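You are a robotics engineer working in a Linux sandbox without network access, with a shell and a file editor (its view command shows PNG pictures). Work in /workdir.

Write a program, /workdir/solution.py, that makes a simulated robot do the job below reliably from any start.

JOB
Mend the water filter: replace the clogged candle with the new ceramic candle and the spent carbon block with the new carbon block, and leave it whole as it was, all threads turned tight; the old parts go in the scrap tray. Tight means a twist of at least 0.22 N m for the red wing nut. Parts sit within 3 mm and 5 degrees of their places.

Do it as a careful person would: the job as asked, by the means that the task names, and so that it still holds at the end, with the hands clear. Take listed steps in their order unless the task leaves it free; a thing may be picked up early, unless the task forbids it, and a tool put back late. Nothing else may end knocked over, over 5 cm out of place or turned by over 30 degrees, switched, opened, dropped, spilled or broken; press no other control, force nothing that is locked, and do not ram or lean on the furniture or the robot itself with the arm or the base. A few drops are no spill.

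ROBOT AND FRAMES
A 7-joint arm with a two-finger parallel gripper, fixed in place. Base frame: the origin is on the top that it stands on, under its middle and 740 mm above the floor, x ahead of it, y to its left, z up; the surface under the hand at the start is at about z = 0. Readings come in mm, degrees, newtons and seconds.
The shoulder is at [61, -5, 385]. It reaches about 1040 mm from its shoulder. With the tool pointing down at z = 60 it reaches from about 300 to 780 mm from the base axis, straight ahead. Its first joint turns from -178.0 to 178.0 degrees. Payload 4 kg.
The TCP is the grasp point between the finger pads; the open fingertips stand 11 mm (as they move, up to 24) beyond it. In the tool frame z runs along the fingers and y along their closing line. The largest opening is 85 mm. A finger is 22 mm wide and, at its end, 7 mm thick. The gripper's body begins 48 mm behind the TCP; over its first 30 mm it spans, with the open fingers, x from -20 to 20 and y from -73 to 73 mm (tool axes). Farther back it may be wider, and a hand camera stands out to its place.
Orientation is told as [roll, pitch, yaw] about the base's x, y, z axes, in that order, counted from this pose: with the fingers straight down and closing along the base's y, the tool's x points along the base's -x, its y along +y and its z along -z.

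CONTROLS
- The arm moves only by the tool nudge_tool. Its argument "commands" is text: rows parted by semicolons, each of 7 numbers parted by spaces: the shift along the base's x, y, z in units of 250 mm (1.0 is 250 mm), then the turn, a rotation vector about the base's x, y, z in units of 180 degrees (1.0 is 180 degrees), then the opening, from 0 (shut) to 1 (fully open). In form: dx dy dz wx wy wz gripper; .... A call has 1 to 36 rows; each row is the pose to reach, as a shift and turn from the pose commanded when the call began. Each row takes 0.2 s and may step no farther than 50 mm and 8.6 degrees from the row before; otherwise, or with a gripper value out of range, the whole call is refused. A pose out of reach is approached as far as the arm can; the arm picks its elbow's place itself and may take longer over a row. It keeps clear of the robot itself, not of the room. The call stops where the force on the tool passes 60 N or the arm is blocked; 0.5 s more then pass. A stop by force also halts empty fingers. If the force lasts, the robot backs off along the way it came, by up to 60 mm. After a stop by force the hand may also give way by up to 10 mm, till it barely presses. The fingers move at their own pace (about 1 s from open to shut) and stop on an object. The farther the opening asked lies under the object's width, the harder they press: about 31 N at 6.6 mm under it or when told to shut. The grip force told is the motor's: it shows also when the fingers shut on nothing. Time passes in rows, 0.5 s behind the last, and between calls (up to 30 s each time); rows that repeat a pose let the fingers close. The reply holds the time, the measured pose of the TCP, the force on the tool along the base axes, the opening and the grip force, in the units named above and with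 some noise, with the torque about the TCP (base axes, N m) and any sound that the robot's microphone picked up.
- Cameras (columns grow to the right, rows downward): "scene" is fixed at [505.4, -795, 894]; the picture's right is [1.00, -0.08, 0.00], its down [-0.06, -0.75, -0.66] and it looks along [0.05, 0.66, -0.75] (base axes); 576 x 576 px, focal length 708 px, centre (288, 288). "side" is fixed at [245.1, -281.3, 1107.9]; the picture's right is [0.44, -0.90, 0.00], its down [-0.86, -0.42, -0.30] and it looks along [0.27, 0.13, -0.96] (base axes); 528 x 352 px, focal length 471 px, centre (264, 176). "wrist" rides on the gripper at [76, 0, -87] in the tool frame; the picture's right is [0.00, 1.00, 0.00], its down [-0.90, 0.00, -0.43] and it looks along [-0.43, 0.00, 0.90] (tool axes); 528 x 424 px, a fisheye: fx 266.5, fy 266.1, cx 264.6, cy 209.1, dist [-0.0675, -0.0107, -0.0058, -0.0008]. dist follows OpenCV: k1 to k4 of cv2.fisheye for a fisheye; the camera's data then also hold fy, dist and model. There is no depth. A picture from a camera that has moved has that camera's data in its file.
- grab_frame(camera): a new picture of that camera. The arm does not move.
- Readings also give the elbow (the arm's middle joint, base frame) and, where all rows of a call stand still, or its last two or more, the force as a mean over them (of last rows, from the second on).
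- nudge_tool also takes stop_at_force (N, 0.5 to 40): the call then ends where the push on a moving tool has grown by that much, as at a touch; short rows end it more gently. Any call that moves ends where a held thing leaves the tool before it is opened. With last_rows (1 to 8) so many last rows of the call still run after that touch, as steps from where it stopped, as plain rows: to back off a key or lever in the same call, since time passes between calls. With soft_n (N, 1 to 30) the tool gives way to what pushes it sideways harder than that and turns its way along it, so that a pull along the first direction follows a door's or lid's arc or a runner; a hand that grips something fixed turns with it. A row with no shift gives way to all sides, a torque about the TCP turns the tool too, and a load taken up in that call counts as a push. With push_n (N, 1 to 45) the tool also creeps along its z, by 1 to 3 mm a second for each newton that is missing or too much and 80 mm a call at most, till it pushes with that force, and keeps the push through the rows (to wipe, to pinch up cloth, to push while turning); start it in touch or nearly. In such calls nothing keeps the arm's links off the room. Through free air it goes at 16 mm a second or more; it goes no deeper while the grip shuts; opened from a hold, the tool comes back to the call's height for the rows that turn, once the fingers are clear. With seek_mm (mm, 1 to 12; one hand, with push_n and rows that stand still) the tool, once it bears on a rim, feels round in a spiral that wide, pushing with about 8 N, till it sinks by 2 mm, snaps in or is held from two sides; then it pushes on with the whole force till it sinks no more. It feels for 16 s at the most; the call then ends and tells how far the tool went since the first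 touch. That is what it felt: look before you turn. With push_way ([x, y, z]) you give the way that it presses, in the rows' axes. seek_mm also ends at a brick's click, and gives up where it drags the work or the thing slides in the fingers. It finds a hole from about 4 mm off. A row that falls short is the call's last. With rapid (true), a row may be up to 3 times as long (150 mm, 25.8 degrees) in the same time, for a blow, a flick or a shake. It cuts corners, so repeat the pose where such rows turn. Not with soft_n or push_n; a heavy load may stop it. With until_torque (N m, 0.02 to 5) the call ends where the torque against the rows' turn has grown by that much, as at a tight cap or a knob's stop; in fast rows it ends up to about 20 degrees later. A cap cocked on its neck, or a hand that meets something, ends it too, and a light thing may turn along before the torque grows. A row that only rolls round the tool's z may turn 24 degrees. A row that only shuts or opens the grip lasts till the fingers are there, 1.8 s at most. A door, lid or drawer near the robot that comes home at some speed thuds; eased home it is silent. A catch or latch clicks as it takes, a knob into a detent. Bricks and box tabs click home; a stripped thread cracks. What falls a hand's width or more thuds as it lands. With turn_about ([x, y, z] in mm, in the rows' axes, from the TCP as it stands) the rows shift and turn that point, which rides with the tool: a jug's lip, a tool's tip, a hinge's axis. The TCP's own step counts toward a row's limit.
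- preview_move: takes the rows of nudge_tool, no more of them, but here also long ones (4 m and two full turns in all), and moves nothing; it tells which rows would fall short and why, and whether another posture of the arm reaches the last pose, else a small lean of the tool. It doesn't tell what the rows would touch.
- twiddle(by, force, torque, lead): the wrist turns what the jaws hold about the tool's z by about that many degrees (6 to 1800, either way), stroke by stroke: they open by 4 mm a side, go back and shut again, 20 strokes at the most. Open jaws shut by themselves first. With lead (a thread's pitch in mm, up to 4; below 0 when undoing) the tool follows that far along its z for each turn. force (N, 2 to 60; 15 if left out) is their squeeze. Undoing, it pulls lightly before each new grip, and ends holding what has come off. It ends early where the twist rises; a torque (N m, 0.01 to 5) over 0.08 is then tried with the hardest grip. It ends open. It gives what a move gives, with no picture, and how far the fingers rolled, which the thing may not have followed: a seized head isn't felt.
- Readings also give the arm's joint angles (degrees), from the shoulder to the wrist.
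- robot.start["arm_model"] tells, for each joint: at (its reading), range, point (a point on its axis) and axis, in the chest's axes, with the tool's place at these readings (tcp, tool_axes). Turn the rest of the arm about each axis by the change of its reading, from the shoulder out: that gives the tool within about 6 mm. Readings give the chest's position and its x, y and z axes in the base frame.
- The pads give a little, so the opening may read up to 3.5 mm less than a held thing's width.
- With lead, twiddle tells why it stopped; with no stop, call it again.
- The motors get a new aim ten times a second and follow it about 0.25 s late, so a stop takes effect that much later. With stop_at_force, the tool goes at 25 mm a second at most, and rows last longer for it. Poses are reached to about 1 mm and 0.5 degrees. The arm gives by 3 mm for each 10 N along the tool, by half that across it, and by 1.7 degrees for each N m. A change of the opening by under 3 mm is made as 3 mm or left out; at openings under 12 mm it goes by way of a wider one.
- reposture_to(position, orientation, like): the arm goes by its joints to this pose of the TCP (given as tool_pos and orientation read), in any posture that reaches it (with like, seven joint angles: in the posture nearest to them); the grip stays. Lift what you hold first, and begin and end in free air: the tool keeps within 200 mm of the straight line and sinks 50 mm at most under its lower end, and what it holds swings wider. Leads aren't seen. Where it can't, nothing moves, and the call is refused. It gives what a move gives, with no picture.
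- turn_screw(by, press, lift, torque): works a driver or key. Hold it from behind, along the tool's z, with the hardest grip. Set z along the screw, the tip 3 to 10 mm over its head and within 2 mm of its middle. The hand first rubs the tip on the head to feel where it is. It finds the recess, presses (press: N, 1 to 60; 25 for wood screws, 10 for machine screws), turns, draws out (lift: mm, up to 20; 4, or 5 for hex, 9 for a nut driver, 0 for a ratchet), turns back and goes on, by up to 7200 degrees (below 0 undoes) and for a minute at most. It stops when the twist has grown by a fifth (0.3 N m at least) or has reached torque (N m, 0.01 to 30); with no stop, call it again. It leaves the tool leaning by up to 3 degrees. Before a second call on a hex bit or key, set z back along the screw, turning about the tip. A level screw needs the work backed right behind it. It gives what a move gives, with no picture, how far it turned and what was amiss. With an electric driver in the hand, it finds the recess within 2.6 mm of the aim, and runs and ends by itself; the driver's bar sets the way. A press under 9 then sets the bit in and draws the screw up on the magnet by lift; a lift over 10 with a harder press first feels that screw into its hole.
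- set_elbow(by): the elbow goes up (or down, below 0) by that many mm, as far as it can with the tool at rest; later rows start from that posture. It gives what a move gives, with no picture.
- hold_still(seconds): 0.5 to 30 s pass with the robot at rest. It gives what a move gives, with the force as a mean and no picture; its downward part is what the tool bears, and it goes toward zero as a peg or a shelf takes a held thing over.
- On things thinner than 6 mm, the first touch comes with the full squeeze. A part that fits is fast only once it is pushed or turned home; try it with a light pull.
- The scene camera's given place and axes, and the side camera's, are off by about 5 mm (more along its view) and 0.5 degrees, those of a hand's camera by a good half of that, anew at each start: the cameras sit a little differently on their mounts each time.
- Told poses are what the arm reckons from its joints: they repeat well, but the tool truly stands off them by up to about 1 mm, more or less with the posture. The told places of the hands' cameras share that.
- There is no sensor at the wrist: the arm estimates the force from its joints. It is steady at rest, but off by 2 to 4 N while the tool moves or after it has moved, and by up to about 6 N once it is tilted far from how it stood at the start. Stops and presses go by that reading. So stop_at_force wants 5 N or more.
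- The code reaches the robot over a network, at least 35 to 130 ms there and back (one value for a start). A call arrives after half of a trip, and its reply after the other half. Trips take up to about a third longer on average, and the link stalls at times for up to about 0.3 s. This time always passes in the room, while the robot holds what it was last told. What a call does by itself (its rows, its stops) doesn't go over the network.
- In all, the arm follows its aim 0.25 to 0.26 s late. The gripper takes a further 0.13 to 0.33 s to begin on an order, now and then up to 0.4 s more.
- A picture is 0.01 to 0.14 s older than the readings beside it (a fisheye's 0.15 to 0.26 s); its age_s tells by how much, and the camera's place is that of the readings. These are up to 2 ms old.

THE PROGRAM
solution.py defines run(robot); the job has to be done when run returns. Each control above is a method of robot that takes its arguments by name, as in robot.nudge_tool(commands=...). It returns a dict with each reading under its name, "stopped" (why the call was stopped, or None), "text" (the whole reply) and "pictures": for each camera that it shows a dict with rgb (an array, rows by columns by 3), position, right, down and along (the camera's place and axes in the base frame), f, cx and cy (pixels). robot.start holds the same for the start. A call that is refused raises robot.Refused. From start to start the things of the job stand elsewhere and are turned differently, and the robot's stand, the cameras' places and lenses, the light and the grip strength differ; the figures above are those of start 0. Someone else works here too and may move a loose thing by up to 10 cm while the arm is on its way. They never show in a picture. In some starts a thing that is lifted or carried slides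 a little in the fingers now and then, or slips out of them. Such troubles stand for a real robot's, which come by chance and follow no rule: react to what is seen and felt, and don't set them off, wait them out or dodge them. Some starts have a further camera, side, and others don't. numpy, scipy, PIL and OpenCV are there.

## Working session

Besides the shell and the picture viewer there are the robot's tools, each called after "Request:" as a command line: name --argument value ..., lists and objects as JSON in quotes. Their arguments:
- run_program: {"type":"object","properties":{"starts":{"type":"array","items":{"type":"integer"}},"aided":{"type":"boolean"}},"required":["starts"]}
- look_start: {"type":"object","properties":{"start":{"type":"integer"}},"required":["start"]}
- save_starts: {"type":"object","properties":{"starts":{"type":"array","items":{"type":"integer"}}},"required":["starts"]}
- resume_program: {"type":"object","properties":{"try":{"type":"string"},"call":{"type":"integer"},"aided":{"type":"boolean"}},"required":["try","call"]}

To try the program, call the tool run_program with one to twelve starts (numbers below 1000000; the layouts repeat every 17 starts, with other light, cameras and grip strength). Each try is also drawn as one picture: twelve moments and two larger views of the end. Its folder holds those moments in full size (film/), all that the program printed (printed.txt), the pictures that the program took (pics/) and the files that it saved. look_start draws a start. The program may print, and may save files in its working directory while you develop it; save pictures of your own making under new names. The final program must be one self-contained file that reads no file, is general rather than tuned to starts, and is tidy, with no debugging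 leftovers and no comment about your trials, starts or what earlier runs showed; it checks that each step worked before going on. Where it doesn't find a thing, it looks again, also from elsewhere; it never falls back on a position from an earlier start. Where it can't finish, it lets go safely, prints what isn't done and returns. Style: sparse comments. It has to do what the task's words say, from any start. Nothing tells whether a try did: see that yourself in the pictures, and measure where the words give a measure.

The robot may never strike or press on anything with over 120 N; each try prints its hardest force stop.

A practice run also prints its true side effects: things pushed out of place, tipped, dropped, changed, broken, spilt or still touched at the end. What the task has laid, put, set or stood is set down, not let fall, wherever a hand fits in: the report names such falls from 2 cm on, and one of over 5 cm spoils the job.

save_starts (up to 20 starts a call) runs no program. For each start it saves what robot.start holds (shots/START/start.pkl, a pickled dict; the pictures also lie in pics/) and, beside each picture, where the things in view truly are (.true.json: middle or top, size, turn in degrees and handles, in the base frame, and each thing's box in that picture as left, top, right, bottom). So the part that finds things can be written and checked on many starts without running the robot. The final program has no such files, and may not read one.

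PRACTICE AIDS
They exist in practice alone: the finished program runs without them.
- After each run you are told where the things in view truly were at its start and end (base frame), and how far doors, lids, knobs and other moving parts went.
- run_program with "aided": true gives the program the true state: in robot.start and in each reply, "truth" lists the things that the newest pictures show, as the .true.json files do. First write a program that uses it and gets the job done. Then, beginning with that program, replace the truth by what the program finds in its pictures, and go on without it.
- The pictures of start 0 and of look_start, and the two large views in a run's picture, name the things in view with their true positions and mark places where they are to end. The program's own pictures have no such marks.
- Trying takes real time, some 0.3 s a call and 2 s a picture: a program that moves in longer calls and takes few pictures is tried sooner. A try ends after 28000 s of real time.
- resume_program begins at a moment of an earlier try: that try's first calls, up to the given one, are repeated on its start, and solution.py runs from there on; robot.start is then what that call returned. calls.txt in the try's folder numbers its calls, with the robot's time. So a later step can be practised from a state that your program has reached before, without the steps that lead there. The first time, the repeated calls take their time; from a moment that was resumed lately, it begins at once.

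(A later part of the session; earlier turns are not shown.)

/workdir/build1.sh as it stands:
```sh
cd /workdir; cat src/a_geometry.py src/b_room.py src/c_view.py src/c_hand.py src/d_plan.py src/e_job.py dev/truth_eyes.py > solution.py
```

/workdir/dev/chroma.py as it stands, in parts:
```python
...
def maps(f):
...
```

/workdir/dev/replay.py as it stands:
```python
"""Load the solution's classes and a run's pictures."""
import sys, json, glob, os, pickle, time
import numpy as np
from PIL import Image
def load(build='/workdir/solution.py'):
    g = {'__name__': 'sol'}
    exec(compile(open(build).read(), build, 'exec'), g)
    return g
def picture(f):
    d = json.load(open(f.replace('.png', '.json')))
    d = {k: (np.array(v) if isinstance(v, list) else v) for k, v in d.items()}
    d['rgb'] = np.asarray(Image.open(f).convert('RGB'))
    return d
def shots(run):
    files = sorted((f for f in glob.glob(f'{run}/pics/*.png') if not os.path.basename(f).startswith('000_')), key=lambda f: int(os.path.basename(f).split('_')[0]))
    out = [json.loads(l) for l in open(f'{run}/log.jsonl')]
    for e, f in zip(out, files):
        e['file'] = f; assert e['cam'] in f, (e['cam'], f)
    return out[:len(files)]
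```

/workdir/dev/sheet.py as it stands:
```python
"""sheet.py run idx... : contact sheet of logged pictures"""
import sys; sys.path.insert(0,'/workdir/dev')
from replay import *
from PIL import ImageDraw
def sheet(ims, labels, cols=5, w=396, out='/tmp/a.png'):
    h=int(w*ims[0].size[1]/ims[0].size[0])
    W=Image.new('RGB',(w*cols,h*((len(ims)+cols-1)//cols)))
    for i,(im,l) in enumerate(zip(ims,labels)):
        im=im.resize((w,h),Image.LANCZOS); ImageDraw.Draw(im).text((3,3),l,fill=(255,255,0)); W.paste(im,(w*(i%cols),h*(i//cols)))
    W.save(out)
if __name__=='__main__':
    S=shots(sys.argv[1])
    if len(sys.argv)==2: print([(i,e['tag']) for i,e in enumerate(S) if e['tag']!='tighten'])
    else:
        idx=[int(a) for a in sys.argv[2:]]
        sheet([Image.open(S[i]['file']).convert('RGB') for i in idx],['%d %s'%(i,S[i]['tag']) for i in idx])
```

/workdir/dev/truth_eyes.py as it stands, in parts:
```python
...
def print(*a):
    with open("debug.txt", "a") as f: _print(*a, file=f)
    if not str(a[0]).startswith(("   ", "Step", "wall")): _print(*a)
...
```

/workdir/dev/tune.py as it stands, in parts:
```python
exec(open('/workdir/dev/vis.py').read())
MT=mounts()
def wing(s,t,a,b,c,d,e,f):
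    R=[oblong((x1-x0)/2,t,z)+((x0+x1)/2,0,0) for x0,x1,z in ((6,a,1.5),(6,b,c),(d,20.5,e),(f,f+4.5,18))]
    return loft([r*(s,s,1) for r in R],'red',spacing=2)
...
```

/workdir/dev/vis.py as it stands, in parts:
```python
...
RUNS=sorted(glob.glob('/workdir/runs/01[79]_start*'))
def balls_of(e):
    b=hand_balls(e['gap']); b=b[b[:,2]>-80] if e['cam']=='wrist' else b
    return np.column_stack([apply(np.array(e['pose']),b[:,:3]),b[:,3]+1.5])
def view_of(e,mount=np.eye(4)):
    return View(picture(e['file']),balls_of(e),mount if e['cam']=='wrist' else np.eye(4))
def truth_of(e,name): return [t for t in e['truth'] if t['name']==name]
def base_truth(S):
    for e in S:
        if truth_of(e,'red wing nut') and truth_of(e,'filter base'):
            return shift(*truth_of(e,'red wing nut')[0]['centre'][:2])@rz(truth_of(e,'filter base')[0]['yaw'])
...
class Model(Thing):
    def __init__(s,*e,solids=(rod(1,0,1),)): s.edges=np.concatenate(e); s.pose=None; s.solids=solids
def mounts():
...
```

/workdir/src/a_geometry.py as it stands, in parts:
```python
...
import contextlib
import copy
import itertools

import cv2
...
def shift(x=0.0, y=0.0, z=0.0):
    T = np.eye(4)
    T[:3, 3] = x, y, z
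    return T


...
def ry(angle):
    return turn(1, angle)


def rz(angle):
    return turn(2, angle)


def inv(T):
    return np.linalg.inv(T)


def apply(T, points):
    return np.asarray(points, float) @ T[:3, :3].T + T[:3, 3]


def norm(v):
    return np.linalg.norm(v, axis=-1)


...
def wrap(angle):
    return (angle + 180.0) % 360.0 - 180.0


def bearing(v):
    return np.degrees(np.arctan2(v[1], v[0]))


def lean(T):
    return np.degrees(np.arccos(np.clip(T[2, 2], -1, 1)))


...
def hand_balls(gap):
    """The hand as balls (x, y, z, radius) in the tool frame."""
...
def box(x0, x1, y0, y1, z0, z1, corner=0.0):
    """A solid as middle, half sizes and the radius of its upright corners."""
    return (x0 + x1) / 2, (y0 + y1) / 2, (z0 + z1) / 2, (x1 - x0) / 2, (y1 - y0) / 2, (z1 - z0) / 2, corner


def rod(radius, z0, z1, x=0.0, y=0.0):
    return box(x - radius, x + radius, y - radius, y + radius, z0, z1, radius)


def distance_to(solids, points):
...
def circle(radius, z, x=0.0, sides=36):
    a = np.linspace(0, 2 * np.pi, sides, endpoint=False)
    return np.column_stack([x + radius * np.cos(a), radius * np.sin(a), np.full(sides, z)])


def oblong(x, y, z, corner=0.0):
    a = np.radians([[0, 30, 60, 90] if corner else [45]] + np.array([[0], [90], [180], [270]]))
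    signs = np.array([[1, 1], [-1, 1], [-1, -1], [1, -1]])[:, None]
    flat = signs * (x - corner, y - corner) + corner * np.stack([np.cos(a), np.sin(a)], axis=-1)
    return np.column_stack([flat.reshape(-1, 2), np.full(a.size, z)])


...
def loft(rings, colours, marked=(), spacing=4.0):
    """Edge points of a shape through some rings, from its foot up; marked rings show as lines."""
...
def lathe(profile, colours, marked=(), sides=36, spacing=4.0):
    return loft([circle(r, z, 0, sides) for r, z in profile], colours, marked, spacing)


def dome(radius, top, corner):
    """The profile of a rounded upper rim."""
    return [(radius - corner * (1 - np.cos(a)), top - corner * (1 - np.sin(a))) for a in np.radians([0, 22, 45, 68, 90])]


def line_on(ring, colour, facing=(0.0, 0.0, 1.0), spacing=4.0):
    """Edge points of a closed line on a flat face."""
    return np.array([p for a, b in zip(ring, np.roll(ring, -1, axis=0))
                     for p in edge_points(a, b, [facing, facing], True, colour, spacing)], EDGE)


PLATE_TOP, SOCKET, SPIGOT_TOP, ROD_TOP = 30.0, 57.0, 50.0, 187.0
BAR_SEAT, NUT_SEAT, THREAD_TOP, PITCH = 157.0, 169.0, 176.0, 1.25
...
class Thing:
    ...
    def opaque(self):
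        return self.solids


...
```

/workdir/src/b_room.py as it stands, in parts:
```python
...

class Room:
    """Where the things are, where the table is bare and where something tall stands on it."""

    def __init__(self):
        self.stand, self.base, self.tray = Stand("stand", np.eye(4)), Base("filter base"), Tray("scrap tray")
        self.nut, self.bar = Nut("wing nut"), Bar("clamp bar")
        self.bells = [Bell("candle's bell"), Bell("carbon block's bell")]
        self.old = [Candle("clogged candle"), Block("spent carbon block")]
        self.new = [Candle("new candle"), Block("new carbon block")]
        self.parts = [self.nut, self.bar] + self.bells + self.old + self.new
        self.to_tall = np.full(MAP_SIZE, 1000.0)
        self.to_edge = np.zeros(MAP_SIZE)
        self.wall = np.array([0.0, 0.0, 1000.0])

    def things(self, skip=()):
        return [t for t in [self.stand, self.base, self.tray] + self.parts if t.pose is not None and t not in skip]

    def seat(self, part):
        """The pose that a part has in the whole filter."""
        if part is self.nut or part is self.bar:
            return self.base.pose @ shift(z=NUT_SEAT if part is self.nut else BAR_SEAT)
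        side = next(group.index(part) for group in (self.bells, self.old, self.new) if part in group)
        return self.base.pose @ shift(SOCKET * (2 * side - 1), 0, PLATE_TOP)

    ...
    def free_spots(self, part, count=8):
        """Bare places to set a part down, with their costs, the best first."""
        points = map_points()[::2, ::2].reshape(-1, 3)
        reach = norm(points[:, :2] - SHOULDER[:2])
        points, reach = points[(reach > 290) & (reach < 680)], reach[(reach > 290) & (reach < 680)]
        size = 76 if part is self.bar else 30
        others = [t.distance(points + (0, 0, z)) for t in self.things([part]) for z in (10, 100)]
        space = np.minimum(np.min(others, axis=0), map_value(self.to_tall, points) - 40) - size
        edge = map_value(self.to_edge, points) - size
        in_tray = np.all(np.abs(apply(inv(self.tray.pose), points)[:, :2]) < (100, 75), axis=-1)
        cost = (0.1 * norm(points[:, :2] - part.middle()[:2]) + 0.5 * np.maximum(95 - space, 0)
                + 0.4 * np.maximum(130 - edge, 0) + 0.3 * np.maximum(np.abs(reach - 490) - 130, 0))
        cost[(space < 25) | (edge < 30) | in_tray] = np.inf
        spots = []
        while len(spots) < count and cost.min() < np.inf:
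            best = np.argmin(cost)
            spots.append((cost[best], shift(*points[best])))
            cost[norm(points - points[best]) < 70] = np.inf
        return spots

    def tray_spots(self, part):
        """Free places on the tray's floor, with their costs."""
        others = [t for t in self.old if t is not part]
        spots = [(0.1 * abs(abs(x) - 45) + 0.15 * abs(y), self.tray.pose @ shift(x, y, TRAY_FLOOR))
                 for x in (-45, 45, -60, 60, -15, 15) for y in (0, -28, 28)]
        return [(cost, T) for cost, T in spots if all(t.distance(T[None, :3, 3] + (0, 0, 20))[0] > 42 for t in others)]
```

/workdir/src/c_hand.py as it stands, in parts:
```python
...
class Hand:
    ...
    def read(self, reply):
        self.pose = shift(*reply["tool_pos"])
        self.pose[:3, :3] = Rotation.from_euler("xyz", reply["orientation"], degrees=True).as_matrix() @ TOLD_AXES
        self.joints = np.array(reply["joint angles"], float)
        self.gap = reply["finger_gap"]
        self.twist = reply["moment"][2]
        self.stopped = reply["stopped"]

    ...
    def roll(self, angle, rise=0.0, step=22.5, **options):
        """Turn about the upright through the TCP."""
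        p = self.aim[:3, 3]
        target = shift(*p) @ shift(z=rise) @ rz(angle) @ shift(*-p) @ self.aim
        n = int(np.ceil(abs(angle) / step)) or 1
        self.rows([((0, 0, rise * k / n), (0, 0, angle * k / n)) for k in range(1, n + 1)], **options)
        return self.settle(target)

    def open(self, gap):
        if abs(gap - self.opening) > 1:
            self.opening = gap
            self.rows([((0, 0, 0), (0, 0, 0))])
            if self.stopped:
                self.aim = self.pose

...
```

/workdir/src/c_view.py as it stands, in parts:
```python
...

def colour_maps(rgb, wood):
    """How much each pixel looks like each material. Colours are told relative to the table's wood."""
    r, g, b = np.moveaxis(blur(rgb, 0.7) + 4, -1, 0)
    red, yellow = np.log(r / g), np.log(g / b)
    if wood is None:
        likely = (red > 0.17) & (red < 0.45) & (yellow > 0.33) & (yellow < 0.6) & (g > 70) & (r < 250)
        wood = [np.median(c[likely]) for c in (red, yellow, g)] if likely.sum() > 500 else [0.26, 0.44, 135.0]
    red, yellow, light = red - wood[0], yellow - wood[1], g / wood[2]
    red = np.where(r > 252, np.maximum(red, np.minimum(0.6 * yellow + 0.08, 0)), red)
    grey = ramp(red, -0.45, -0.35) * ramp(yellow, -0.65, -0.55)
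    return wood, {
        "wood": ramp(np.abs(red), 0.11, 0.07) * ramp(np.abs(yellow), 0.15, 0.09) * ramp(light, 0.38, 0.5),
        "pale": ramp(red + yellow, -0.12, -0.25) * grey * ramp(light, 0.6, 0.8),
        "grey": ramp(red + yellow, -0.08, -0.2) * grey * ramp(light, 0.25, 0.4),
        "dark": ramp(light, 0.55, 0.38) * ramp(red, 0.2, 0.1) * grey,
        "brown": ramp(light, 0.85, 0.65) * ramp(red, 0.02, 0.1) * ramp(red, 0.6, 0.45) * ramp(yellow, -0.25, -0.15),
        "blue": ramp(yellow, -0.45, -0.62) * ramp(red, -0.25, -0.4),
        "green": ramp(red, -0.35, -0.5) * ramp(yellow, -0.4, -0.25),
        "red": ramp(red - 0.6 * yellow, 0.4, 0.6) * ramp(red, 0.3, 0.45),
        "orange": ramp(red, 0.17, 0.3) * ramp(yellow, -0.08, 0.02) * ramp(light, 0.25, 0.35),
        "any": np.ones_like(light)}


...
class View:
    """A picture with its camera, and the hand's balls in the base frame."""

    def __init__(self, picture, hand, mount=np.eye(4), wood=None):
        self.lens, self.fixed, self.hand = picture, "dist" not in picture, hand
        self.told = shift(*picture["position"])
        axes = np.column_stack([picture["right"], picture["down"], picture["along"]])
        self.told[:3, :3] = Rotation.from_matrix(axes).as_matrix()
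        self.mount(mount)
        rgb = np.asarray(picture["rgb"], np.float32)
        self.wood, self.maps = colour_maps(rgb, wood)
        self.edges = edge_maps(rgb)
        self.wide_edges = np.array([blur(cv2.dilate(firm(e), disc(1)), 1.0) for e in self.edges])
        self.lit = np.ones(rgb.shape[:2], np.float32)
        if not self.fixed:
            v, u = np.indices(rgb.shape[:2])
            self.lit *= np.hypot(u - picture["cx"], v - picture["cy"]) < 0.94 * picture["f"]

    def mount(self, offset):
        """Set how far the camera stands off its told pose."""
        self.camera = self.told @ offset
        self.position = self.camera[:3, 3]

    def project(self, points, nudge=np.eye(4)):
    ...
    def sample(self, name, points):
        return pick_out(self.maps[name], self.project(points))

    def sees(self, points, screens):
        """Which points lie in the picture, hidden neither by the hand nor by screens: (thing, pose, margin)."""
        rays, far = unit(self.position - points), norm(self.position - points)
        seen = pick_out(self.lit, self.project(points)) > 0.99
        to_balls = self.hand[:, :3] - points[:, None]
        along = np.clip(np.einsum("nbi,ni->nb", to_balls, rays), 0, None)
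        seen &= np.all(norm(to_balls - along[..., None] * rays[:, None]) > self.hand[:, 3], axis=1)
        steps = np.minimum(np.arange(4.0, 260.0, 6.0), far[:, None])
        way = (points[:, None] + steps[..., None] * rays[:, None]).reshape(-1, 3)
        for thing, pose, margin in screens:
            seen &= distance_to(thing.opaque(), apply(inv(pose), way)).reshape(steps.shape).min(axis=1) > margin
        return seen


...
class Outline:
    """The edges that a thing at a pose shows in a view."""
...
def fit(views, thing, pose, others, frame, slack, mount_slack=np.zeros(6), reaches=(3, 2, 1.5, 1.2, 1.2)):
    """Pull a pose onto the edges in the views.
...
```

View /tmp/a.png

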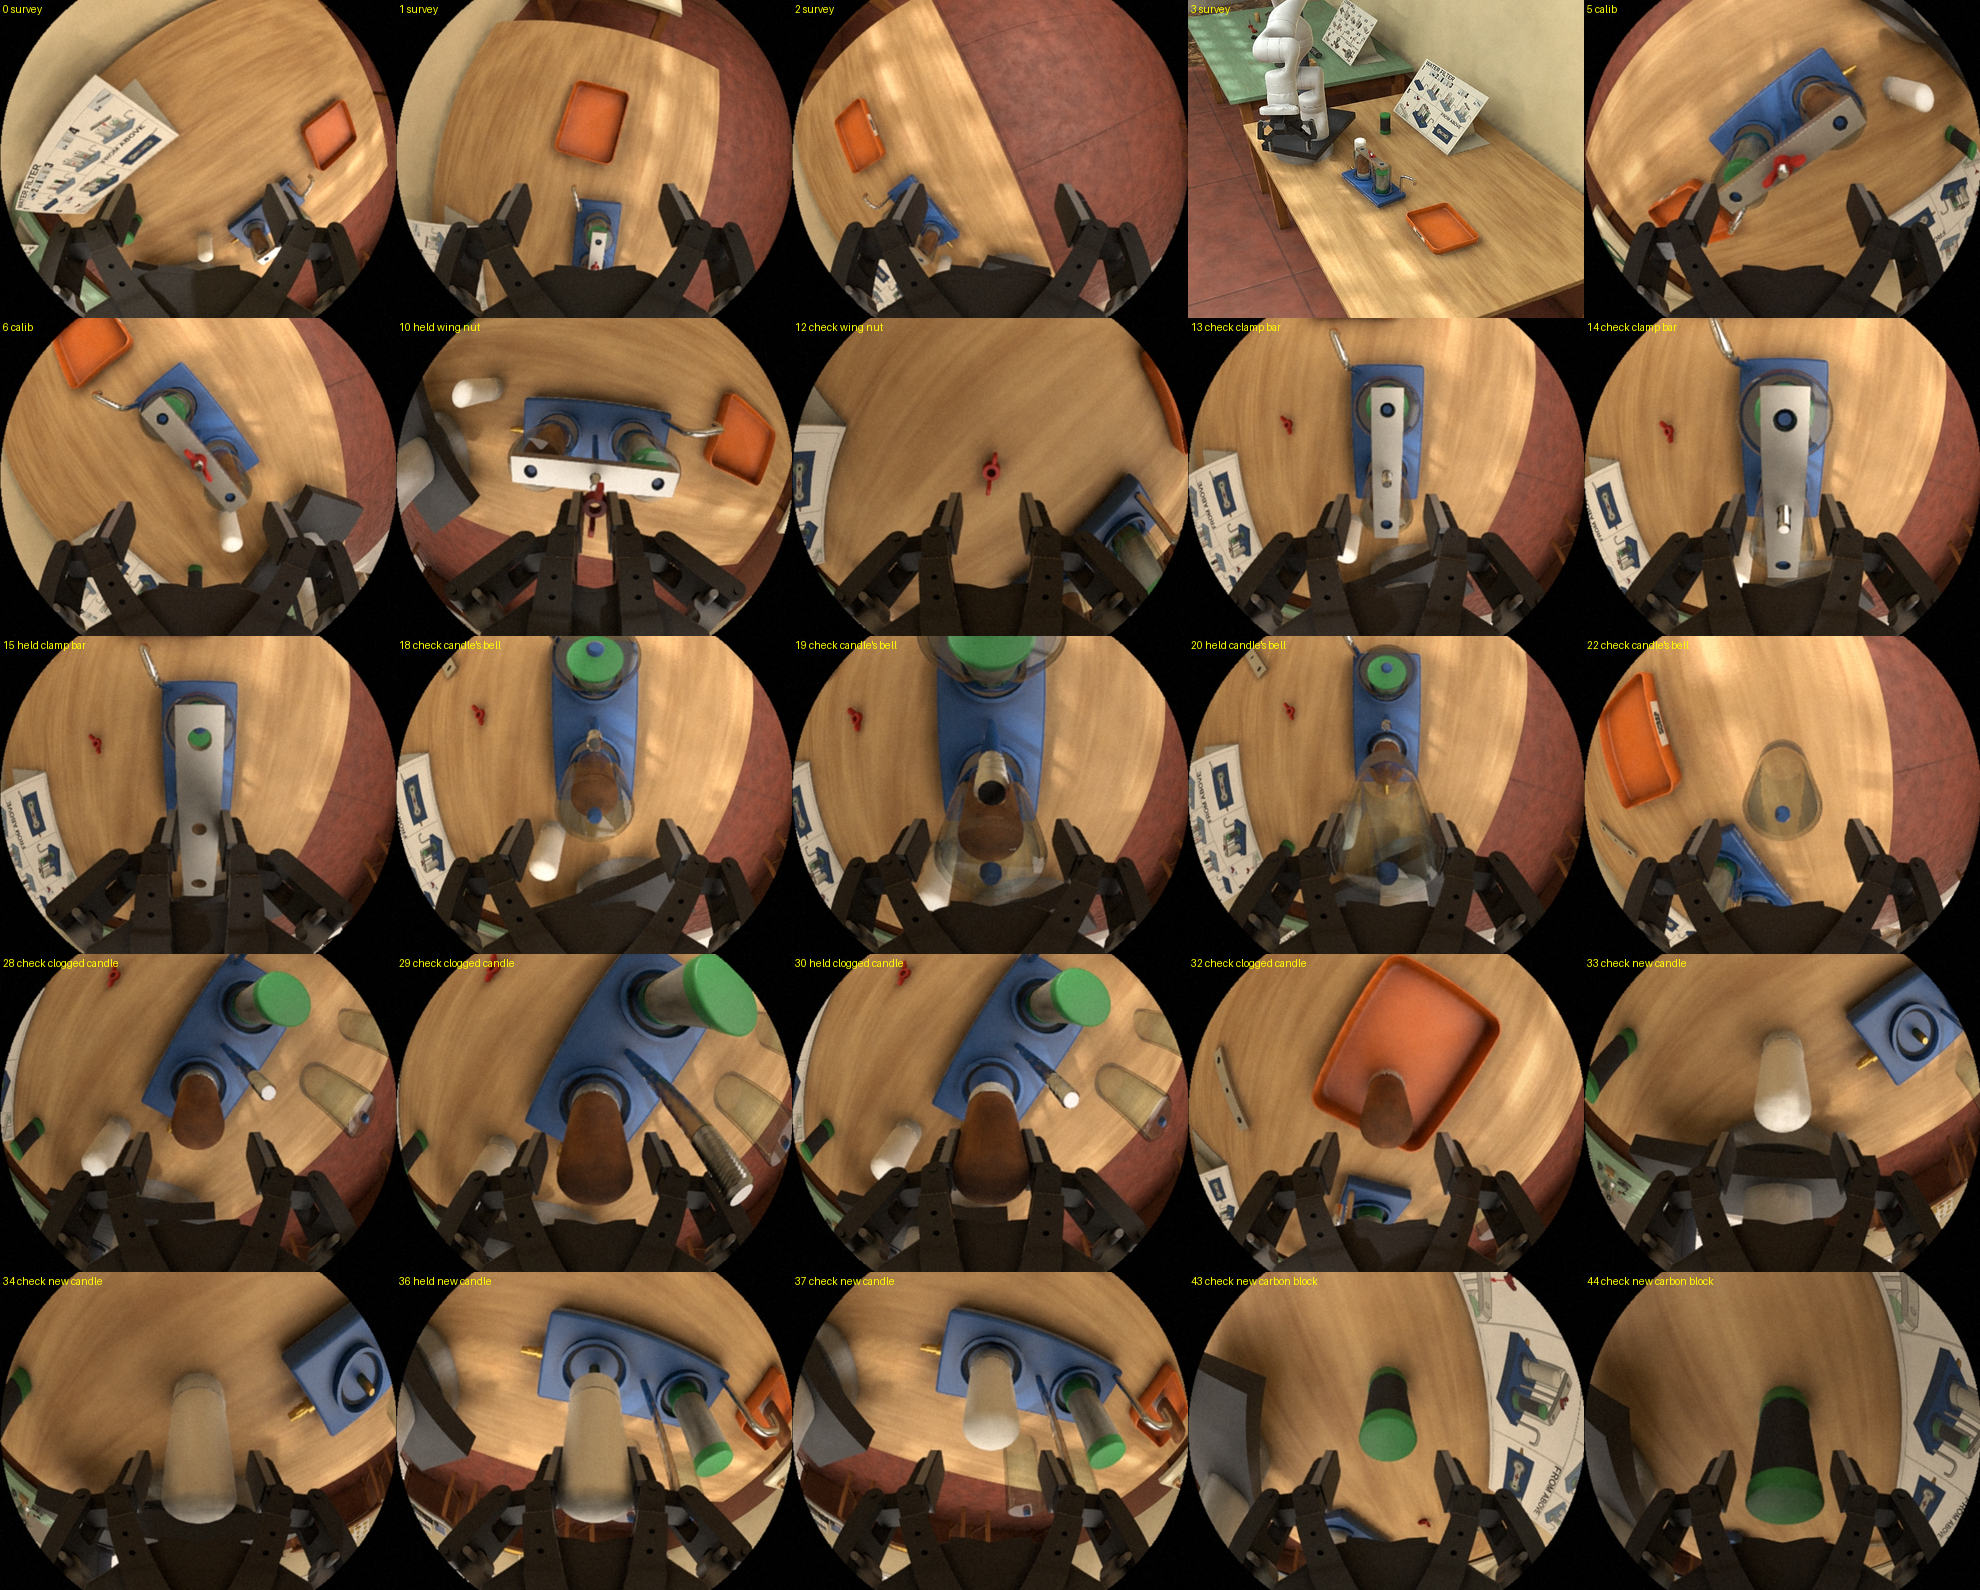

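```bash
cd /workdir; cp -r src src_v1; python3 - <<'EOF'
import re
p='src/a_geometry.py'; s=open(p).read()
head=s[:s.index('PLATE_TOP, SOCKET')]
head=head.replace('import copy\nimport itertools','import copy\nimport functools\nimport itertools')
tail='''def wing(side):
    spans = ((6, 10, 1.5), (6, 19, 8), (9.5, 20.5, 13.5), (13, 17.5, 18))
    rings = [oblong((outer - inner) / 2, 1.4, z) + ((outer + inner) / 2, 0, 0) for inner, outer, z in spans]
    return loft(np.multiply(rings, (side, side, 1)), "red", spacing=2)


def spots(colour, xs, ys, zs):
    """Places in or on a thing that show a colour."""
    return [(colour, point) for point in itertools.product(xs, ys, zs)]


PLATE_TOP, SOCKET, SPIGOT_TOP, ROD_TOP = 30.0, 57.0, 50.0, 187.0
BAR_SEAT, NUT_SEAT, THREAD_TOP, PITCH = 157.0, 169.0, 176.0, 1.25
TRAY_FLOOR = 4.0
ANY_WAY = tuple(range(0, 360, 15))


class Thing:
    """solids give its bulk and screen what of it can't be seen through; edges and marks give its looks."""
    solids = screen = ()
    height = 0.0
    is_round = False

    def __init__(self, name, pose=None):
        self.name, self.pose = name, pose

    def distance(self, points):
        return distance_to(self.solids, apply(inv(self.pose), points))

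    def middle(self, pose=None):
        return apply(self.pose if pose is None else pose, [0, 0, self.height / 2])

    def rests(self):
        """The ways in which it can lie on a top, with its middle over the origin."""
        return [np.eye(4)]


class Stand(Thing):
    solids = screen = (box(-108, 108, -135, 215, 85, 132), rod(115, 0, 90), rod(52, 130, 440, x=60),
                       rod(40, 130, 1200, x=-60, y=165))


class Base(Thing):
    screen = (box(-110.5, 110.5, -54, 54, 0, 30), rod(4, 30, ROD_TOP))
    solids = screen + (box(-92, 92, -35, 35, 0, 39), box(92, 159, 33, 68, 30, 135), box(-141, -105, -6, 6, 8, 22))
    edges = np.concatenate([
        loft([oblong(109, 52.5, 0, 2), oblong(110.5, 54, 1.5, 3), oblong(110.5, 54, 28.5, 3), oblong(109, 52.5, 30, 2)],
             "blue", spacing=5),
        lathe([(4, 140), (4, ROD_TOP)], "any", marked=[1], sides=12)])
    marks = (spots("blue", (-100, -50, 0, 50, 100), (-45, 45), [25]) + spots("blue", (-100, 100), [0], [25])
             + spots("green", [SOCKET], (-10, 10), [130]) + spots("brown", [-SOCKET], [0], (70, 110)))


class Tray(Thing):
    solids = screen = (box(-101, -95, -76, 76, 0, 36), box(95, 101, -76, 76, 0, 36),
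                       box(-101, 101, -76, -70, 0, 36), box(-101, 101, 70, 76, 0, 36))
    edges = loft([oblong(95, 72, 0, 10.5), oblong(100, 73.5, 34, 14.5)], "orange", spacing=8)
    marks = spots("orange", (-85, -40, 0, 40, 85), (-60, 0, 60), [15])


class Part(Thing):
    """A thing to be moved. It is pinched at grip_height on its axis, grip_reach beyond the TCP."""
    width = grip_height = grip_reach = 0.0
    headings = (0, 180)
    keeps_heading = False

    def standing(self):
        return lean(self.pose) < 20


class Cylinder(Part):
    headings = ANY_WAY
    is_round = True

    def balls(self):
        r = self.width / 2
        return np.array([(0, 0, z, r * 1.1) for z in np.linspace(r * 0.8, self.height - r * 0.8, 6)])

    def rests(self):
        return [np.eye(4), shift(-self.height / 2, 0, self.width / 2) @ ry(90)]


class Candle(Cylinder):
    width, height, grip_height = 40.0, 109.0, 84.0
    solids = screen = (rod(19.5, 0, 100), rod(13, 100, 108))
    edges = lathe([(20.3, 0), (20.3, 24), (20.3, 24.5)] + dome(20.3, 109, 11), "any", marked=[1])
    marks = spots("pale", [0], [0], (15, 35, 55, 75, 95))


class CloggedCandle(Candle):
    edges = lathe([(20.3, 0), (20.3, 25), (20.3, 25.5)] + dome(20.3, 107.5, 9), "any", marked=[1])
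    marks = spots("brown", [0], [0], (35, 55, 75, 95))


class Block(Cylinder):
    width, height, grip_height = 40.7, 107.0, 86.0
    solids = screen = (rod(20.4, 0, 107),)
    edges = lathe([(20.4, 0), (20.4, 24), (19.8, 24.5), (19.8, 95), (20.4, 95.5), (20.4, 106.3), (19.4, 107.3)],
                  ["green", "green", "any", "any", "green", "green", "green"], marked=[1, 4])
    marks = spots("green", [0], [0], (10, 100, 105)) + spots("dark", [0], [0], (45, 65))


class SpentBlock(Block):
    marks = spots("green", [0], [0], (10, 100, 105)) + spots("grey", [0], [0], (45, 65))


class Bell(Cylinder):
    width, height, grip_height = 58.3, 135.0, 106.0
    screen = (rod(5, 127, 133),)
    solids = screen + (rod(29.5, 0, 127),)
    edges = np.concatenate([lathe([(29.9, 0)] + dome(29.9, 127, 4), "any"), lathe([(5.1, 127), (5.1, 133)], "blue", sides=16)])
    marks = spots("blue", [0], [0], [130])
    keeps_heading = True


class Bar(Part):
    width, height, grip_height, grip_reach = 26.0, 12.0, 6.0, 20.0
    solids = screen = (box(-76, 76, -13, 13, 0, 12),)
    edges = np.concatenate([loft([oblong(76, 13, 0), oblong(76, 13, 12)], "any", marked=[1], spacing=3)]
                           + [line_on(circle(r, 12, x, 16), "any") for x, r in ((-SOCKET, 6.1), (0, 4.4), (SOCKET, 6.1))])
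    marks = spots("grey", (-70, -42, -20, 20, 42, 70), (-5, 5), [10])
    keeps_heading = True

    def balls(self):
        return np.array([(x, y, 6, 7) for x in np.linspace(-70, 70, 13) for y in (-7, 7)])


class Nut(Part):
    width, height, grip_height, grip_reach = 15.2, 18.0, 6.0, 20.0
    solids = screen = (rod(7.6, 0, 10), box(-20.5, 20.5, -2, 2, 4, 18))
    edges = np.concatenate([lathe([(8.2, 0), (7.8, 8.8)], "red", sides=20), line_on(circle(4.3, 8.8, 0, 12), "red"),
                            wing(1), wing(-1)])
    marks = spots("red", (-14, 14), [0], [10]) + spots("red", [0], (-5, 5), [5])

    def balls(self):
        return np.array([(0, 0, 8, 8), (-14, 0, 12, 7), (14, 0, 12, 7)], float)
'''
open(p,'w').write(head+tail)
p='src/b_room.py'; s=open(p).read()
s=s.replace('[Candle("clogged candle"), Block("spent carbon block")]','[CloggedCandle("clogged candle"), SpentBlock("spent carbon block")]')
s=s.replace('''        spots = []
        while len(spots) < count and cost.min() < np.inf:
            best = np.argmin(cost)
            spots.append((cost[best], shift(*points[best])))
            cost[norm(points - points[best]) < 70] = np.inf
        return spots''','''        return [(cost[i], shift(*points[i])) for i in lowest_apart(cost, points, 70, count)]''')
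s=s.replace('''        spots = [(0.1 * abs(abs(x)''','''        places = [(0.1 * abs(abs(x)''').replace('''                 for x in (-45, 45, -60, 60, -15, 15)''','''                  for x in (-45, 45, -60, 60, -15, 15)''').replace('for cost, T in spots if all','for cost, T in places if all')
s=s.replace('''class Room:''','''def lowest_apart(cost, points, gap, count):
    """Indices of the cheapest points that lie at least gap apart."""
    cost, chosen = cost.copy(), []
    while len(chosen) < count and cost.min() < np.inf:
        chosen.append(np.argmin(cost))
        cost[norm(points - points[chosen[-1]]) < gap] = np.inf
    return chosen


class Room:''')
open(p,'w').write(s)
p='src/c_view.py'; s=open(p).read()
s=s.replace('thing.opaque()','thing.screen')
s=s.replace('def colour_maps(rgb, wood):','def colour_maps(rgb):')
s=s.replace('''    if wood is None:
        likely = (red > 0.17) & (red < 0.45) & (yellow > 0.33) & (yellow < 0.6) & (g > 70) & (r < 250)
        wood = [np.median(c[likely]) for c in (red, yellow, g)] if likely.sum() > 500 else [0.26, 0.44, 135.0]
''','''    likely = (red > 0.17) & (red < 0.45) & (yellow > 0.33) & (yellow < 0.6) & (g > 70) & (r < 250)
    wood = [np.median(c[likely]) for c in (red, yellow, g)] if likely.sum() > 500 else [0.26, 0.44, 135.0]
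''').replace('    return wood, {\n','    return {\n')
s=s.replace('''    """A picture with its camera, and the hand's balls in the base frame."""

    def __init__(self, picture, hand, mount=np.eye(4), wood=None):
        self.lens, self.fixed, self.hand = picture, "dist" not in picture, hand
''','''    """A picture with its camera, taken with the tool at a pose and its fingers at a gap."""

    def __init__(self, picture, tool, gap, mount=np.eye(4)):
        self.lens, self.fixed = picture, "dist" not in picture
        balls = hand_balls(gap)
        balls = balls if self.fixed else balls[balls[:, 2] > -80]
        self.hand = np.column_stack([apply(tool, balls[:, :3]), balls[:, 3] + 1.5])
''').replace('self.wood, self.maps = colour_maps(rgb, wood)','self.maps = colour_maps(rgb)')
s=s.replace('''< 0.94 * picture["f"]
''','''< 0.94 * picture["f"]
        self.unhidden = self.lit.copy()
        sizes = 1.15 * picture["f"] * self.hand[:, 3] / norm(self.hand[:, :3] - self.position)
        for (u, v), size in zip(np.clip(self.project(self.hand[:, :3]), -1e4, 1e4), sizes):
            cv2.circle(self.unhidden, (int(u), int(v)), int(size) + 2, 0, -1)
''')
s+='''

# ---------------------------------------------------------------- searching

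SEARCH_CELL = 5.0


def marks_at(thing, pose):
    """Where which colour speaks for or against a thing at a pose: (colour, point, weight)."""
    ways = circle(1, 0, sides=12)
    outline = apply(pose, thing.edges["point"]) * (1, 1, 0)
    ring = outline[np.argmax(outline @ ways.T, axis=0)] + 16 * ways
    return ([(colour, apply(pose, point), 1 / len(thing.marks)) for colour, point in thing.marks]
            + [(thing.marks[0][0], point, -0.8 / len(ring)) for point in ring] + [("wood", point, 0.2 / len(ring)) for point in ring])


def colour_search(views, thing, middle, radius, count, allowed):
    """For each way of lying, the poses on the table near middle where the colours suit a thing best."""
    steps = np.arange(-radius, radius + 1, SEARCH_CELL)
    grid = np.stack(np.broadcast_arrays(middle[0] + steps[:, None], middle[1] + steps, 0.0), axis=-1)

    @functools.cache
    def pixels(z):
        return [view.project(grid + (0, 0, z)).astype(np.float32) for view in views]

    @functools.cache
    def plane(colour, z):
        sums = [(view.maps[colour] * view.unhidden, view.unhidden) for view in views]
        seen, seeing = np.sum([[cv2.remap(m, at, None, cv2.INTER_LINEAR) for m in pair] for pair, at in zip(sums, pixels(z))], axis=0)
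        return seen / (seeing + 0.4)

    def score(pose):
        cells = [(colour, np.round(point / SEARCH_CELL).astype(int), weight) for colour, point, weight in marks_at(thing, pose)]
        return sum(weight * np.roll(plane(colour, z * SEARCH_CELL), (-i, -j), (0, 1)) for colour, (i, j, z), weight in cells).ravel()

    points, found = grid.reshape(-1, 3), []
    barred = ~allowed(points)
    for rest in thing.rests():
        turns = [0] if thing.is_round and lean(rest) < 20 else range(0, 360, 10)
        scores = np.array([score(rz(a) @ rest) for a in turns])
        cost = np.where(barred, np.inf, -scores.max(axis=0))
        found += [(-cost[i], shift(*points[i]) @ rz(turns[np.argmax(scores[:, i])]) @ rest)
                  for i in lowest_apart(cost, points, 35, count)]
    return sorted(found, key=lambda item: -item[0])


def colour_share(views, thing, pose, others):
    """How well the marks of a thing that are in sight show their colours."""
    colours, points = zip(*thing.marks)
    points, screens = apply(pose, points), [(other, other.pose, 0.5) for other in others]
    values = [view.sample(colours[k], points[k:k + 1])[0] for view in views for k in np.flatnonzero(view.sees(points, screens))]
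    return np.mean(values) if values else 0.0


def align(views, thing, pose, others, frame, ways, slack):
    """Try poses on a grid along some of the six ways of frame, and fit the best. Returns it and its share."""
    step = max(min(norm(view.position - thing.middle(pose)) for view in views) / 130, 1.2)
    size = norm(apply(inv(frame) @ pose, thing.edges["point"])).max()
    grids = [[0] if way not in ways else step * np.arange(-6, 7) if way < 3 else np.degrees(step / size) * np.arange(-4, 5)
             for way in range(6)]
    moves = np.array(list(itertools.product(*grids)), float)
    trials = np.tile(np.eye(4), (len(moves), 1, 1))
    trials[:, :3, :3], trials[:, :3, 3] = Rotation.from_rotvec(moves[:, 3:], degrees=True).as_matrix(), moves[:, :3]
    trials = frame @ trials @ inv(frame) @ pose
    support = sum(Outline(view, thing, pose, others).support(trials) for view in views)
    best = trials[np.argmax((support + 1) * (1 - 0.01 * norm(moves[:, :3]) / step))]
    pose, _, share = fit(views, thing, best, others, best @ inv(pose) @ frame, slack)
    return pose, share


def align_flat(views, thing, pose, others):
    """Align a thing that rests on something level."""
    turns = not (thing.is_round and lean(pose) < 20)
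    return align(views, thing, pose, others, shift(*thing.middle(pose)), (0, 1, 5) if turns else (0, 1), [3, 3, 0, 0, 0, 4 * turns])
'''
open(p,'w').write(s)
p='dev/vis.py'; s=open(p).read()
s=s.replace("return View(picture(e['file']),balls_of(e),mount if e['cam']=='wrist' else np.eye(4))","return View(picture(e['file']),np.array(e['pose']),e['gap'],mount if e['cam']=='wrist' else np.eye(4))")
s=s.replace("s.solids=solids","s.solids=s.screen=solids")
open(p,'w').write(s)
EOF
cat > dev/t_start.py <<'EOF'
exec(open('/workdir/dev/vis.py').read())
TOLD_AXES = np.diag([-1.0, 1.0, -1.0])
def start_views(n):
    st=pickle.load(open(f'/workdir/shots/{n}/start.pkl','rb'))
    T=shift(*st['tool_pos']); T[:3,:3]=Rotation.from_euler('xyz',st['orientation'],degrees=True).as_matrix()@TOLD_AXES
    tr={}
    for f in glob.glob(f'/workdir/shots/{n}/pics/*.true.json'):
        d=json.load(open(f)); d=d if isinstance(d,list) else d['things']
        for t in d: tr[t['name']]=t
    return [View(p,T,st['finger_gap']) for p in st['pictures'].values()],tr
if __name__=='__main__':
  for n in map(int,sys.argv[1:]):
    V,tr=start_views(n); room=Room(); t0=time.time()
    c=colour_search(V,room.base,(350,0),800,3,lambda p:np.ones(len(p),bool))
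    tc=np.array(tr['red wing nut']['centre'][:2]); ty=tr['filter base']['yaw']
    print(n,len(V),'%.1fs'%(time.time()-t0),' | '.join('%.2f d%.0f a%.0f'%(s,norm(T[:2,3]-tc),wrap(bearing(T[:2,0])-ty)) for s,T in c))
EOF
python3 dev/t_start.py $(seq 0 33)
```

```text
0 3 0.1s 0.72 d7 a-4 | 0.51 d52 a-44 | 0.50 d73 a96
1 3 0.1s 0.59 d2 a-5 | 0.47 d44 a-45 | 0.46 d74 a-85
2 3 0.1s 0.74 d6 a-3 | 0.53 d69 a87 | 0.50 d44 a37
3 3 0.1s 0.69 d2 a-4 | 0.52 d49 a-44 | 0.51 d75 a-94
4 3 0.1s 0.70 d5 a-3 | 0.48 d36 a-33 | 0.48 d76 a-93
5 3 0.1s 0.78 d2 a1 | 0.53 d60 a81 | 0.52 d45 a-39
6 3 0.1s 0.69 d6 a-2 | 0.49 d70 a68 | 0.48 d41 a-52
7 3 0.1s 0.70 d8 a-4 | 0.51 d82 a-94 | 0.50 d58 a-64
8 3 0.1s 0.70 d4 a-1 | 0.46 d55 a-41 | 0.44 d45 a49
9 3 0.1s 0.61 d5 a2 | 0.47 d68 a-88 | 0.44 d67 a72
10 3 0.1s 0.75 d8 a-1 | 0.51 d29 a29 | 0.49 d68 a69
11 3 0.1s 0.68 d1 a-1 | 0.51 d79 a-91 | 0.50 d55 a-41
12 3 0.1s 0.72 d8 a1 | 0.53 d74 a-89 | 0.53 d84 a91
13 3 0.1s 0.73 d12 a2 | 0.50 d69 a92 | 0.50 d49 a-48
14 3 0.1s 0.77 d9 a0 | 0.58 d72 a-90 | 0.57 d76 a90
15 3 0.1s 0.74 d4 a1 | 0.53 d69 a-79 | 0.52 d40 a41
16 3 0.1s 0.64 d9 a-5 | 0.54 d43 a-25 | 0.50 d46 a45
17 3 0.1s 0.71 d3 a-4 | 0.49 d70 a86 | 0.45 d81 a-84
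18 3 0.1s 0.63 d3 a-5 | 0.49 d51 a-45 | 0.48 d51 a45
19 3 0.1s 0.66 d8 a-3 | 0.50 d48 a-43 | 0.48 d74 a-93
20 3 0.1s 0.64 d9 a-4 | 0.52 d42 a46 | 0.52 d41 a-34
21 3 0.1s 0.64 d7 a-3 | 0.50 d74 a87 | 0.48 d35 a47
22 3 0.1s 0.70 d2 a1 | 0.52 d78 a91 | 0.52 d38 a-39
23 3 0.1s 0.59 d3 a-2 | 0.45 d48 a38 | 0.44 d74 a-92
24 3 0.1s 0.72 d8 a-4 | 0.56 d70 a-84 | 0.53 d108 a176
25 3 0.1s 0.62 d9 a-1 | 0.46 d46 a-41 | 0.45 d53 a-41
26 3 0.1s 0.69 d3 a2 | 0.48 d48 a-38 | 0.48 d40 a52
27 3 0.1s 0.74 d4 a-1 | 0.53 d35 a29 | 0.51 d42 a-21
28 3 0.1s 0.73 d1 a-1 | 0.53 d79 a-91 | 0.50 d72 a-81
29 3 0.1s 0.77 d2 a1 | 0.51 d78 a91 | 0.49 d69 a-89
30 3 0.1s 0.75 d7 a2 | 0.52 d67 a-78 | 0.50 d73 a82
31 3 0.1s 0.69 d8 a0 | 0.48 d28 a-20 | 0.46 d75 a-90
32 3 0.1s 0.68 d5 a1 | 0.50 d55 a-69 | 0.49 d52 a41
33 3 0.1s 0.66 d5 a-5 | 0.55 d32 a25 | 0.51 d72 a85
```

```bash
cd /workdir; cat > dev/t_survey.py <<'EOF'
exec(open('/workdir/dev/vis.py').read())
def tpos(t): return np.array(t.get('centre',t.get('top'))[:2],float)
for r in RUNS:
    S=shots(r); V=[view_of(e) for e in S if e['tag']=='survey']; W=[v for v in V if not v.fixed]
    tr={}
    for e in S[:6]:
        for t in e['truth']: tr.setdefault(t['name'],t)
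    room=Room(); room.base.pose=base_truth(S)
    for p in [room.nut,room.bar]+room.bells+room.old: p.pose=room.seat(p)
    print(r[-11:])
    for thing,name in ((room.tray,'twin scrap'),(room.new[0],'new ceramic candle'),(room.new[1],'new carbon block')):
        t0=time.time(); others=room.things([thing])
        allowed=lambda P: np.min([o.distance(P+(0,0,20)) for o in others],axis=0)>10
        c=colour_search(V,thing,(350,0),800,3,allowed); out=[]
        for s,T in c[:4]:
            T2,sh=align_flat(V,thing,T,others)
            out.append('%s%.2f/%.2f/%.2f d%.0f'%('L' if lean(T)>20 else '',s,colour_share(V,thing,T2,others),sh,norm(thing.middle(T2)[:2]-tpos(tr[name]))))
        print('   ',name[-6:],'tilt',tr[name].get('tilt'),'%.1fs'%(time.time()-t0),' | '.join(out))
EOF
python3 dev/t_survey.py
```

```text
/017_start1
     scrap tilt None 0.8s 0.89/0.78/0.51 d3 | 0.81/0.71/0.17 d5 | 0.80/0.60/0.23 d34
    candle tilt 0 0.8s L0.96/0.95/0.37 d316 | 0.84/0.86/0.53 d4 | L0.84/0.99/0.29 d432 | L0.82/0.80/0.27 d354
     block tilt 0 1.0s 0.93/0.63/0.43 d3 | L0.63/0.26/0.22 d30 | L0.63/0.42/0.37 d57 | L0.58/0.38/0.24 d19
017_start10
     scrap tilt None 0.6s 0.89/0.78/0.44 d5 | 0.80/0.66/0.12 d43 | 0.80/0.71/0.13 d38
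    candle tilt 0 0.9s 0.88/0.97/0.37 d7 | L0.86/0.93/0.26 d358 | L0.82/0.94/0.27 d400 | L0.79/0.91/0.28 d131
     block tilt 0 1.0s 0.92/0.73/0.32 d1 | L0.67/0.00/0.30 d1667 | L0.59/0.37/0.16 d35 | L0.57/0.50/0.49 d1575
/017_start2
     scrap tilt None 0.7s 0.95/0.94/0.59 d3 | 0.83/0.79/0.22 d37 | 0.80/0.77/0.16 d4
    candle tilt 0 0.7s 0.91/0.81/0.49 d1 | L0.90/1.00/0.32 d268 | L0.89/1.00/0.12 d827 | 0.85/1.00/0.11 d858
     block tilt 0 1.1s 0.83/0.57/0.56 d1 | L0.60/0.50/0.20 d2 | 0.51/0.57/0.56 d1 | L0.50/0.12/0.19 d40
/017_start7
     scrap tilt None 0.7s 0.86/0.84/0.54 d3 | 0.76/0.73/0.15 d30 | 0.74/0.75/0.15 d8
    candle tilt 90 0.7s L0.89/0.79/0.38 d342 | L0.83/0.98/0.24 d392 | 0.81/0.85/0.24 d357 | 0.80/0.99/0.12 d738
     block tilt 0 0.9s 0.86/0.70/0.59 d1 | L0.64/0.38/0.30 d39 | 0.52/0.70/0.59 d1 | L0.48/0.40/0.15 d9
019_start20
     scrap tilt None 0.7s 0.94/0.99/0.53 d5 | 0.81/0.81/0.20 d13 | 0.81/0.76/0.24 d23
    candle tilt 0 0.8s L0.90/1.00/0.06 d737 | 0.86/0.95/0.52 d3 | L0.84/1.00/0.12 d729 | L0.83/0.84/0.34 d351
     block tilt 0 0.9s 0.78/0.57/0.50 d8 | L0.64/0.37/0.23 d18 | L0.44/0.32/0.25 d908 | 0.44/0.57/0.50 d8
019_start21
     scrap tilt None 0.7s 0.88/0.91/0.65 d3 | 0.77/0.81/0.28 d18 | 0.76/0.71/0.28 d26
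    candle tilt 0 0.8s L0.88/0.91/0.31 d117 | 0.87/0.94/0.51 d2 | L0.80/0.54/0.29 d40 | 0.79/0.89/0.29 d117
     block tilt 0 1.1s 0.86/0.65/0.48 d2 | L0.64/0.16/0.17 d34 | L0.52/0.40/0.17 d16 | L0.48/0.17/0.36 d1071
019_start22
     scrap tilt None 0.7s 0.93/0.97/0.60 d6 | 0.80/0.79/0.20 d38 | 0.80/0.79/0.26 d31
    candle tilt 0 0.8s L0.89/0.87/0.33 d229 | 0.87/1.00/0.43 d1 | L0.81/0.79/0.27 d131 | 0.80/1.00/0.11 d637
     block tilt 0 0.9s 0.86/0.54/0.39 d2 | L0.56/0.18/0.16 d34 | 0.46/0.00/0.00 d619 | 0.44/0.35/0.11 d431
019_start23
     scrap tilt None 0.7s 0.95/0.94/0.50 d8 | 0.83/0.77/0.15 d1 | 0.82/0.74/0.16 d48
    candle tilt 0 0.8s L0.91/0.80/0.33 d263 | L0.85/1.00/0.24 d311 | L0.84/1.00/0.08 d851 | 0.83/0.93/0.73 d5
     block tilt 0 1.0s 0.77/0.69/0.67 d6 | L0.65/0.27/0.22 d33 | 0.51/0.69/0.67 d6 | L0.48/0.26/0.14 d22
019_start25
     scrap tilt None 0.7s 0.91/0.94/0.43 d5 | 0.82/0.84/0.23 d20 | 0.81/0.67/0.19 d48
    candle tilt 0 0.7s 0.87/0.98/0.47 d2 | L0.84/0.44/0.09 d725 | L0.81/0.41/0.09 d734 | 0.79/1.00/0.08 d795
     block tilt 0 1.0s 0.93/0.59/0.44 d3 | L0.61/0.33/0.23 d45 | 0.44/0.38/0.09 d237 | 0.44/0.00/0.10 d407
019_start26
     scrap tilt None 0.7s 0.93/0.91/0.45 d7 | 0.82/0.75/0.24 d29 | 0.81/0.74/0.26 d33
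    candle tilt 0 0.8s L0.94/0.93/0.27 d191 | 0.89/0.98/0.39 d6 | L0.88/0.73/0.21 d10 | L0.83/0.31/0.09 d611
     block tilt 0 1.1s 0.84/0.63/0.28 d8 | L0.62/0.30/0.13 d23 | L0.60/0.32/0.17 d25 | 0.46/0.57/0.14 d208
019_start27
     scrap tilt None 0.7s 0.96/0.97/0.58 d2 | 0.83/0.77/0.17 d25 | 0.81/0.80/0.34 d24
    candle tilt 0 0.9s 0.89/1.00/0.47 d2 | L0.88/0.89/0.31 d356 | L0.81/0.98/0.38 d145 | L0.79/0.93/0.26 d402
     block tilt 0 1.1s 0.86/0.80/0.48 d3 | L0.58/0.43/0.22 d44 | L0.52/0.36/0.17 d35 | L0.48/1.00/0.43 d1618
019_start28
     scrap tilt None 0.8s 0.87/0.88/0.60 d4 | 0.78/0.65/0.27 d33 | 0.75/0.71/0.17 d20
    candle tilt 0 0.9s L0.91/0.73/0.30 d215 | 0.90/0.93/0.50 d6 | L0.85/0.62/0.27 d178 | L0.80/0.93/0.32 d261
     block tilt 0 1.1s 0.78/0.60/0.46 d6 | L0.60/0.26/0.19 d14 | L0.55/0.20/0.22 d78 | L0.46/0.27/0.11 d32
019_start29
     scrap tilt None 0.7s 0.94/0.89/0.46 d11 | 0.83/0.67/0.29 d35 | 0.83/0.66/0.23 d38
    candle tilt 0 0.8s 0.91/1.00/0.48 d2 | L0.85/0.93/0.35 d289 | L0.80/0.86/0.12 d852 | L0.79/1.00/0.26 d342
     block tilt 0 1.0s 0.92/0.63/0.56 d3 | L0.65/0.30/0.26 d36 | L0.55/0.56/0.29 d128 | L0.47/0.13/0.20 d20
019_start30
     scrap tilt None 0.7s 0.83/0.81/0.59 d2 | 0.79/0.65/0.34 d35 | 0.75/0.67/0.18 d41
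    candle tilt 0 0.8s 0.87/0.88/0.56 d4 | L0.81/0.89/0.18 d439 | L0.79/1.00/0.10 d998 | L0.74/0.96/0.33 d311
     block tilt 0 1.1s 0.79/0.64/0.45 d4 | 0.52/0.64/0.45 d4 | L0.50/0.35/0.13 d21 | L0.48/0.30/0.21 d35
019_start32
     scrap tilt None 0.8s 0.88/0.85/0.59 d3 | 0.80/0.73/0.18 d1 | 0.79/0.61/0.18 d25
    candle tilt 0 0.8s L0.92/0.96/0.27 d309 | L0.83/0.90/0.27 d343 | L0.79/0.34/0.33 d261 | 0.79/0.91/0.50 d6
     block tilt 0 1.2s 0.79/0.64/0.61 d1 | L0.69/0.28/0.17 d36 | L0.59/0.20/0.20 d40 | 0.50/0.64/0.61 d1
019_start33
     scrap tilt None 0.7s 0.97/0.96/0.52 d3 | 0.83/0.78/0.20 d34 | 0.80/0.78/0.22 d33
    candle tilt 0 0.8s 0.90/0.96/0.51 d3 | L0.89/0.77/0.09 d511 | L0.87/0.83/0.32 d200 | 0.85/0.97/0.08 d538
     block tilt 0 1.1s 0.92/0.82/0.51 d2 | L0.66/0.28/0.23 d34 | 0.50/0.52/0.06 d166 | L0.48/0.36/0.11 d188
```

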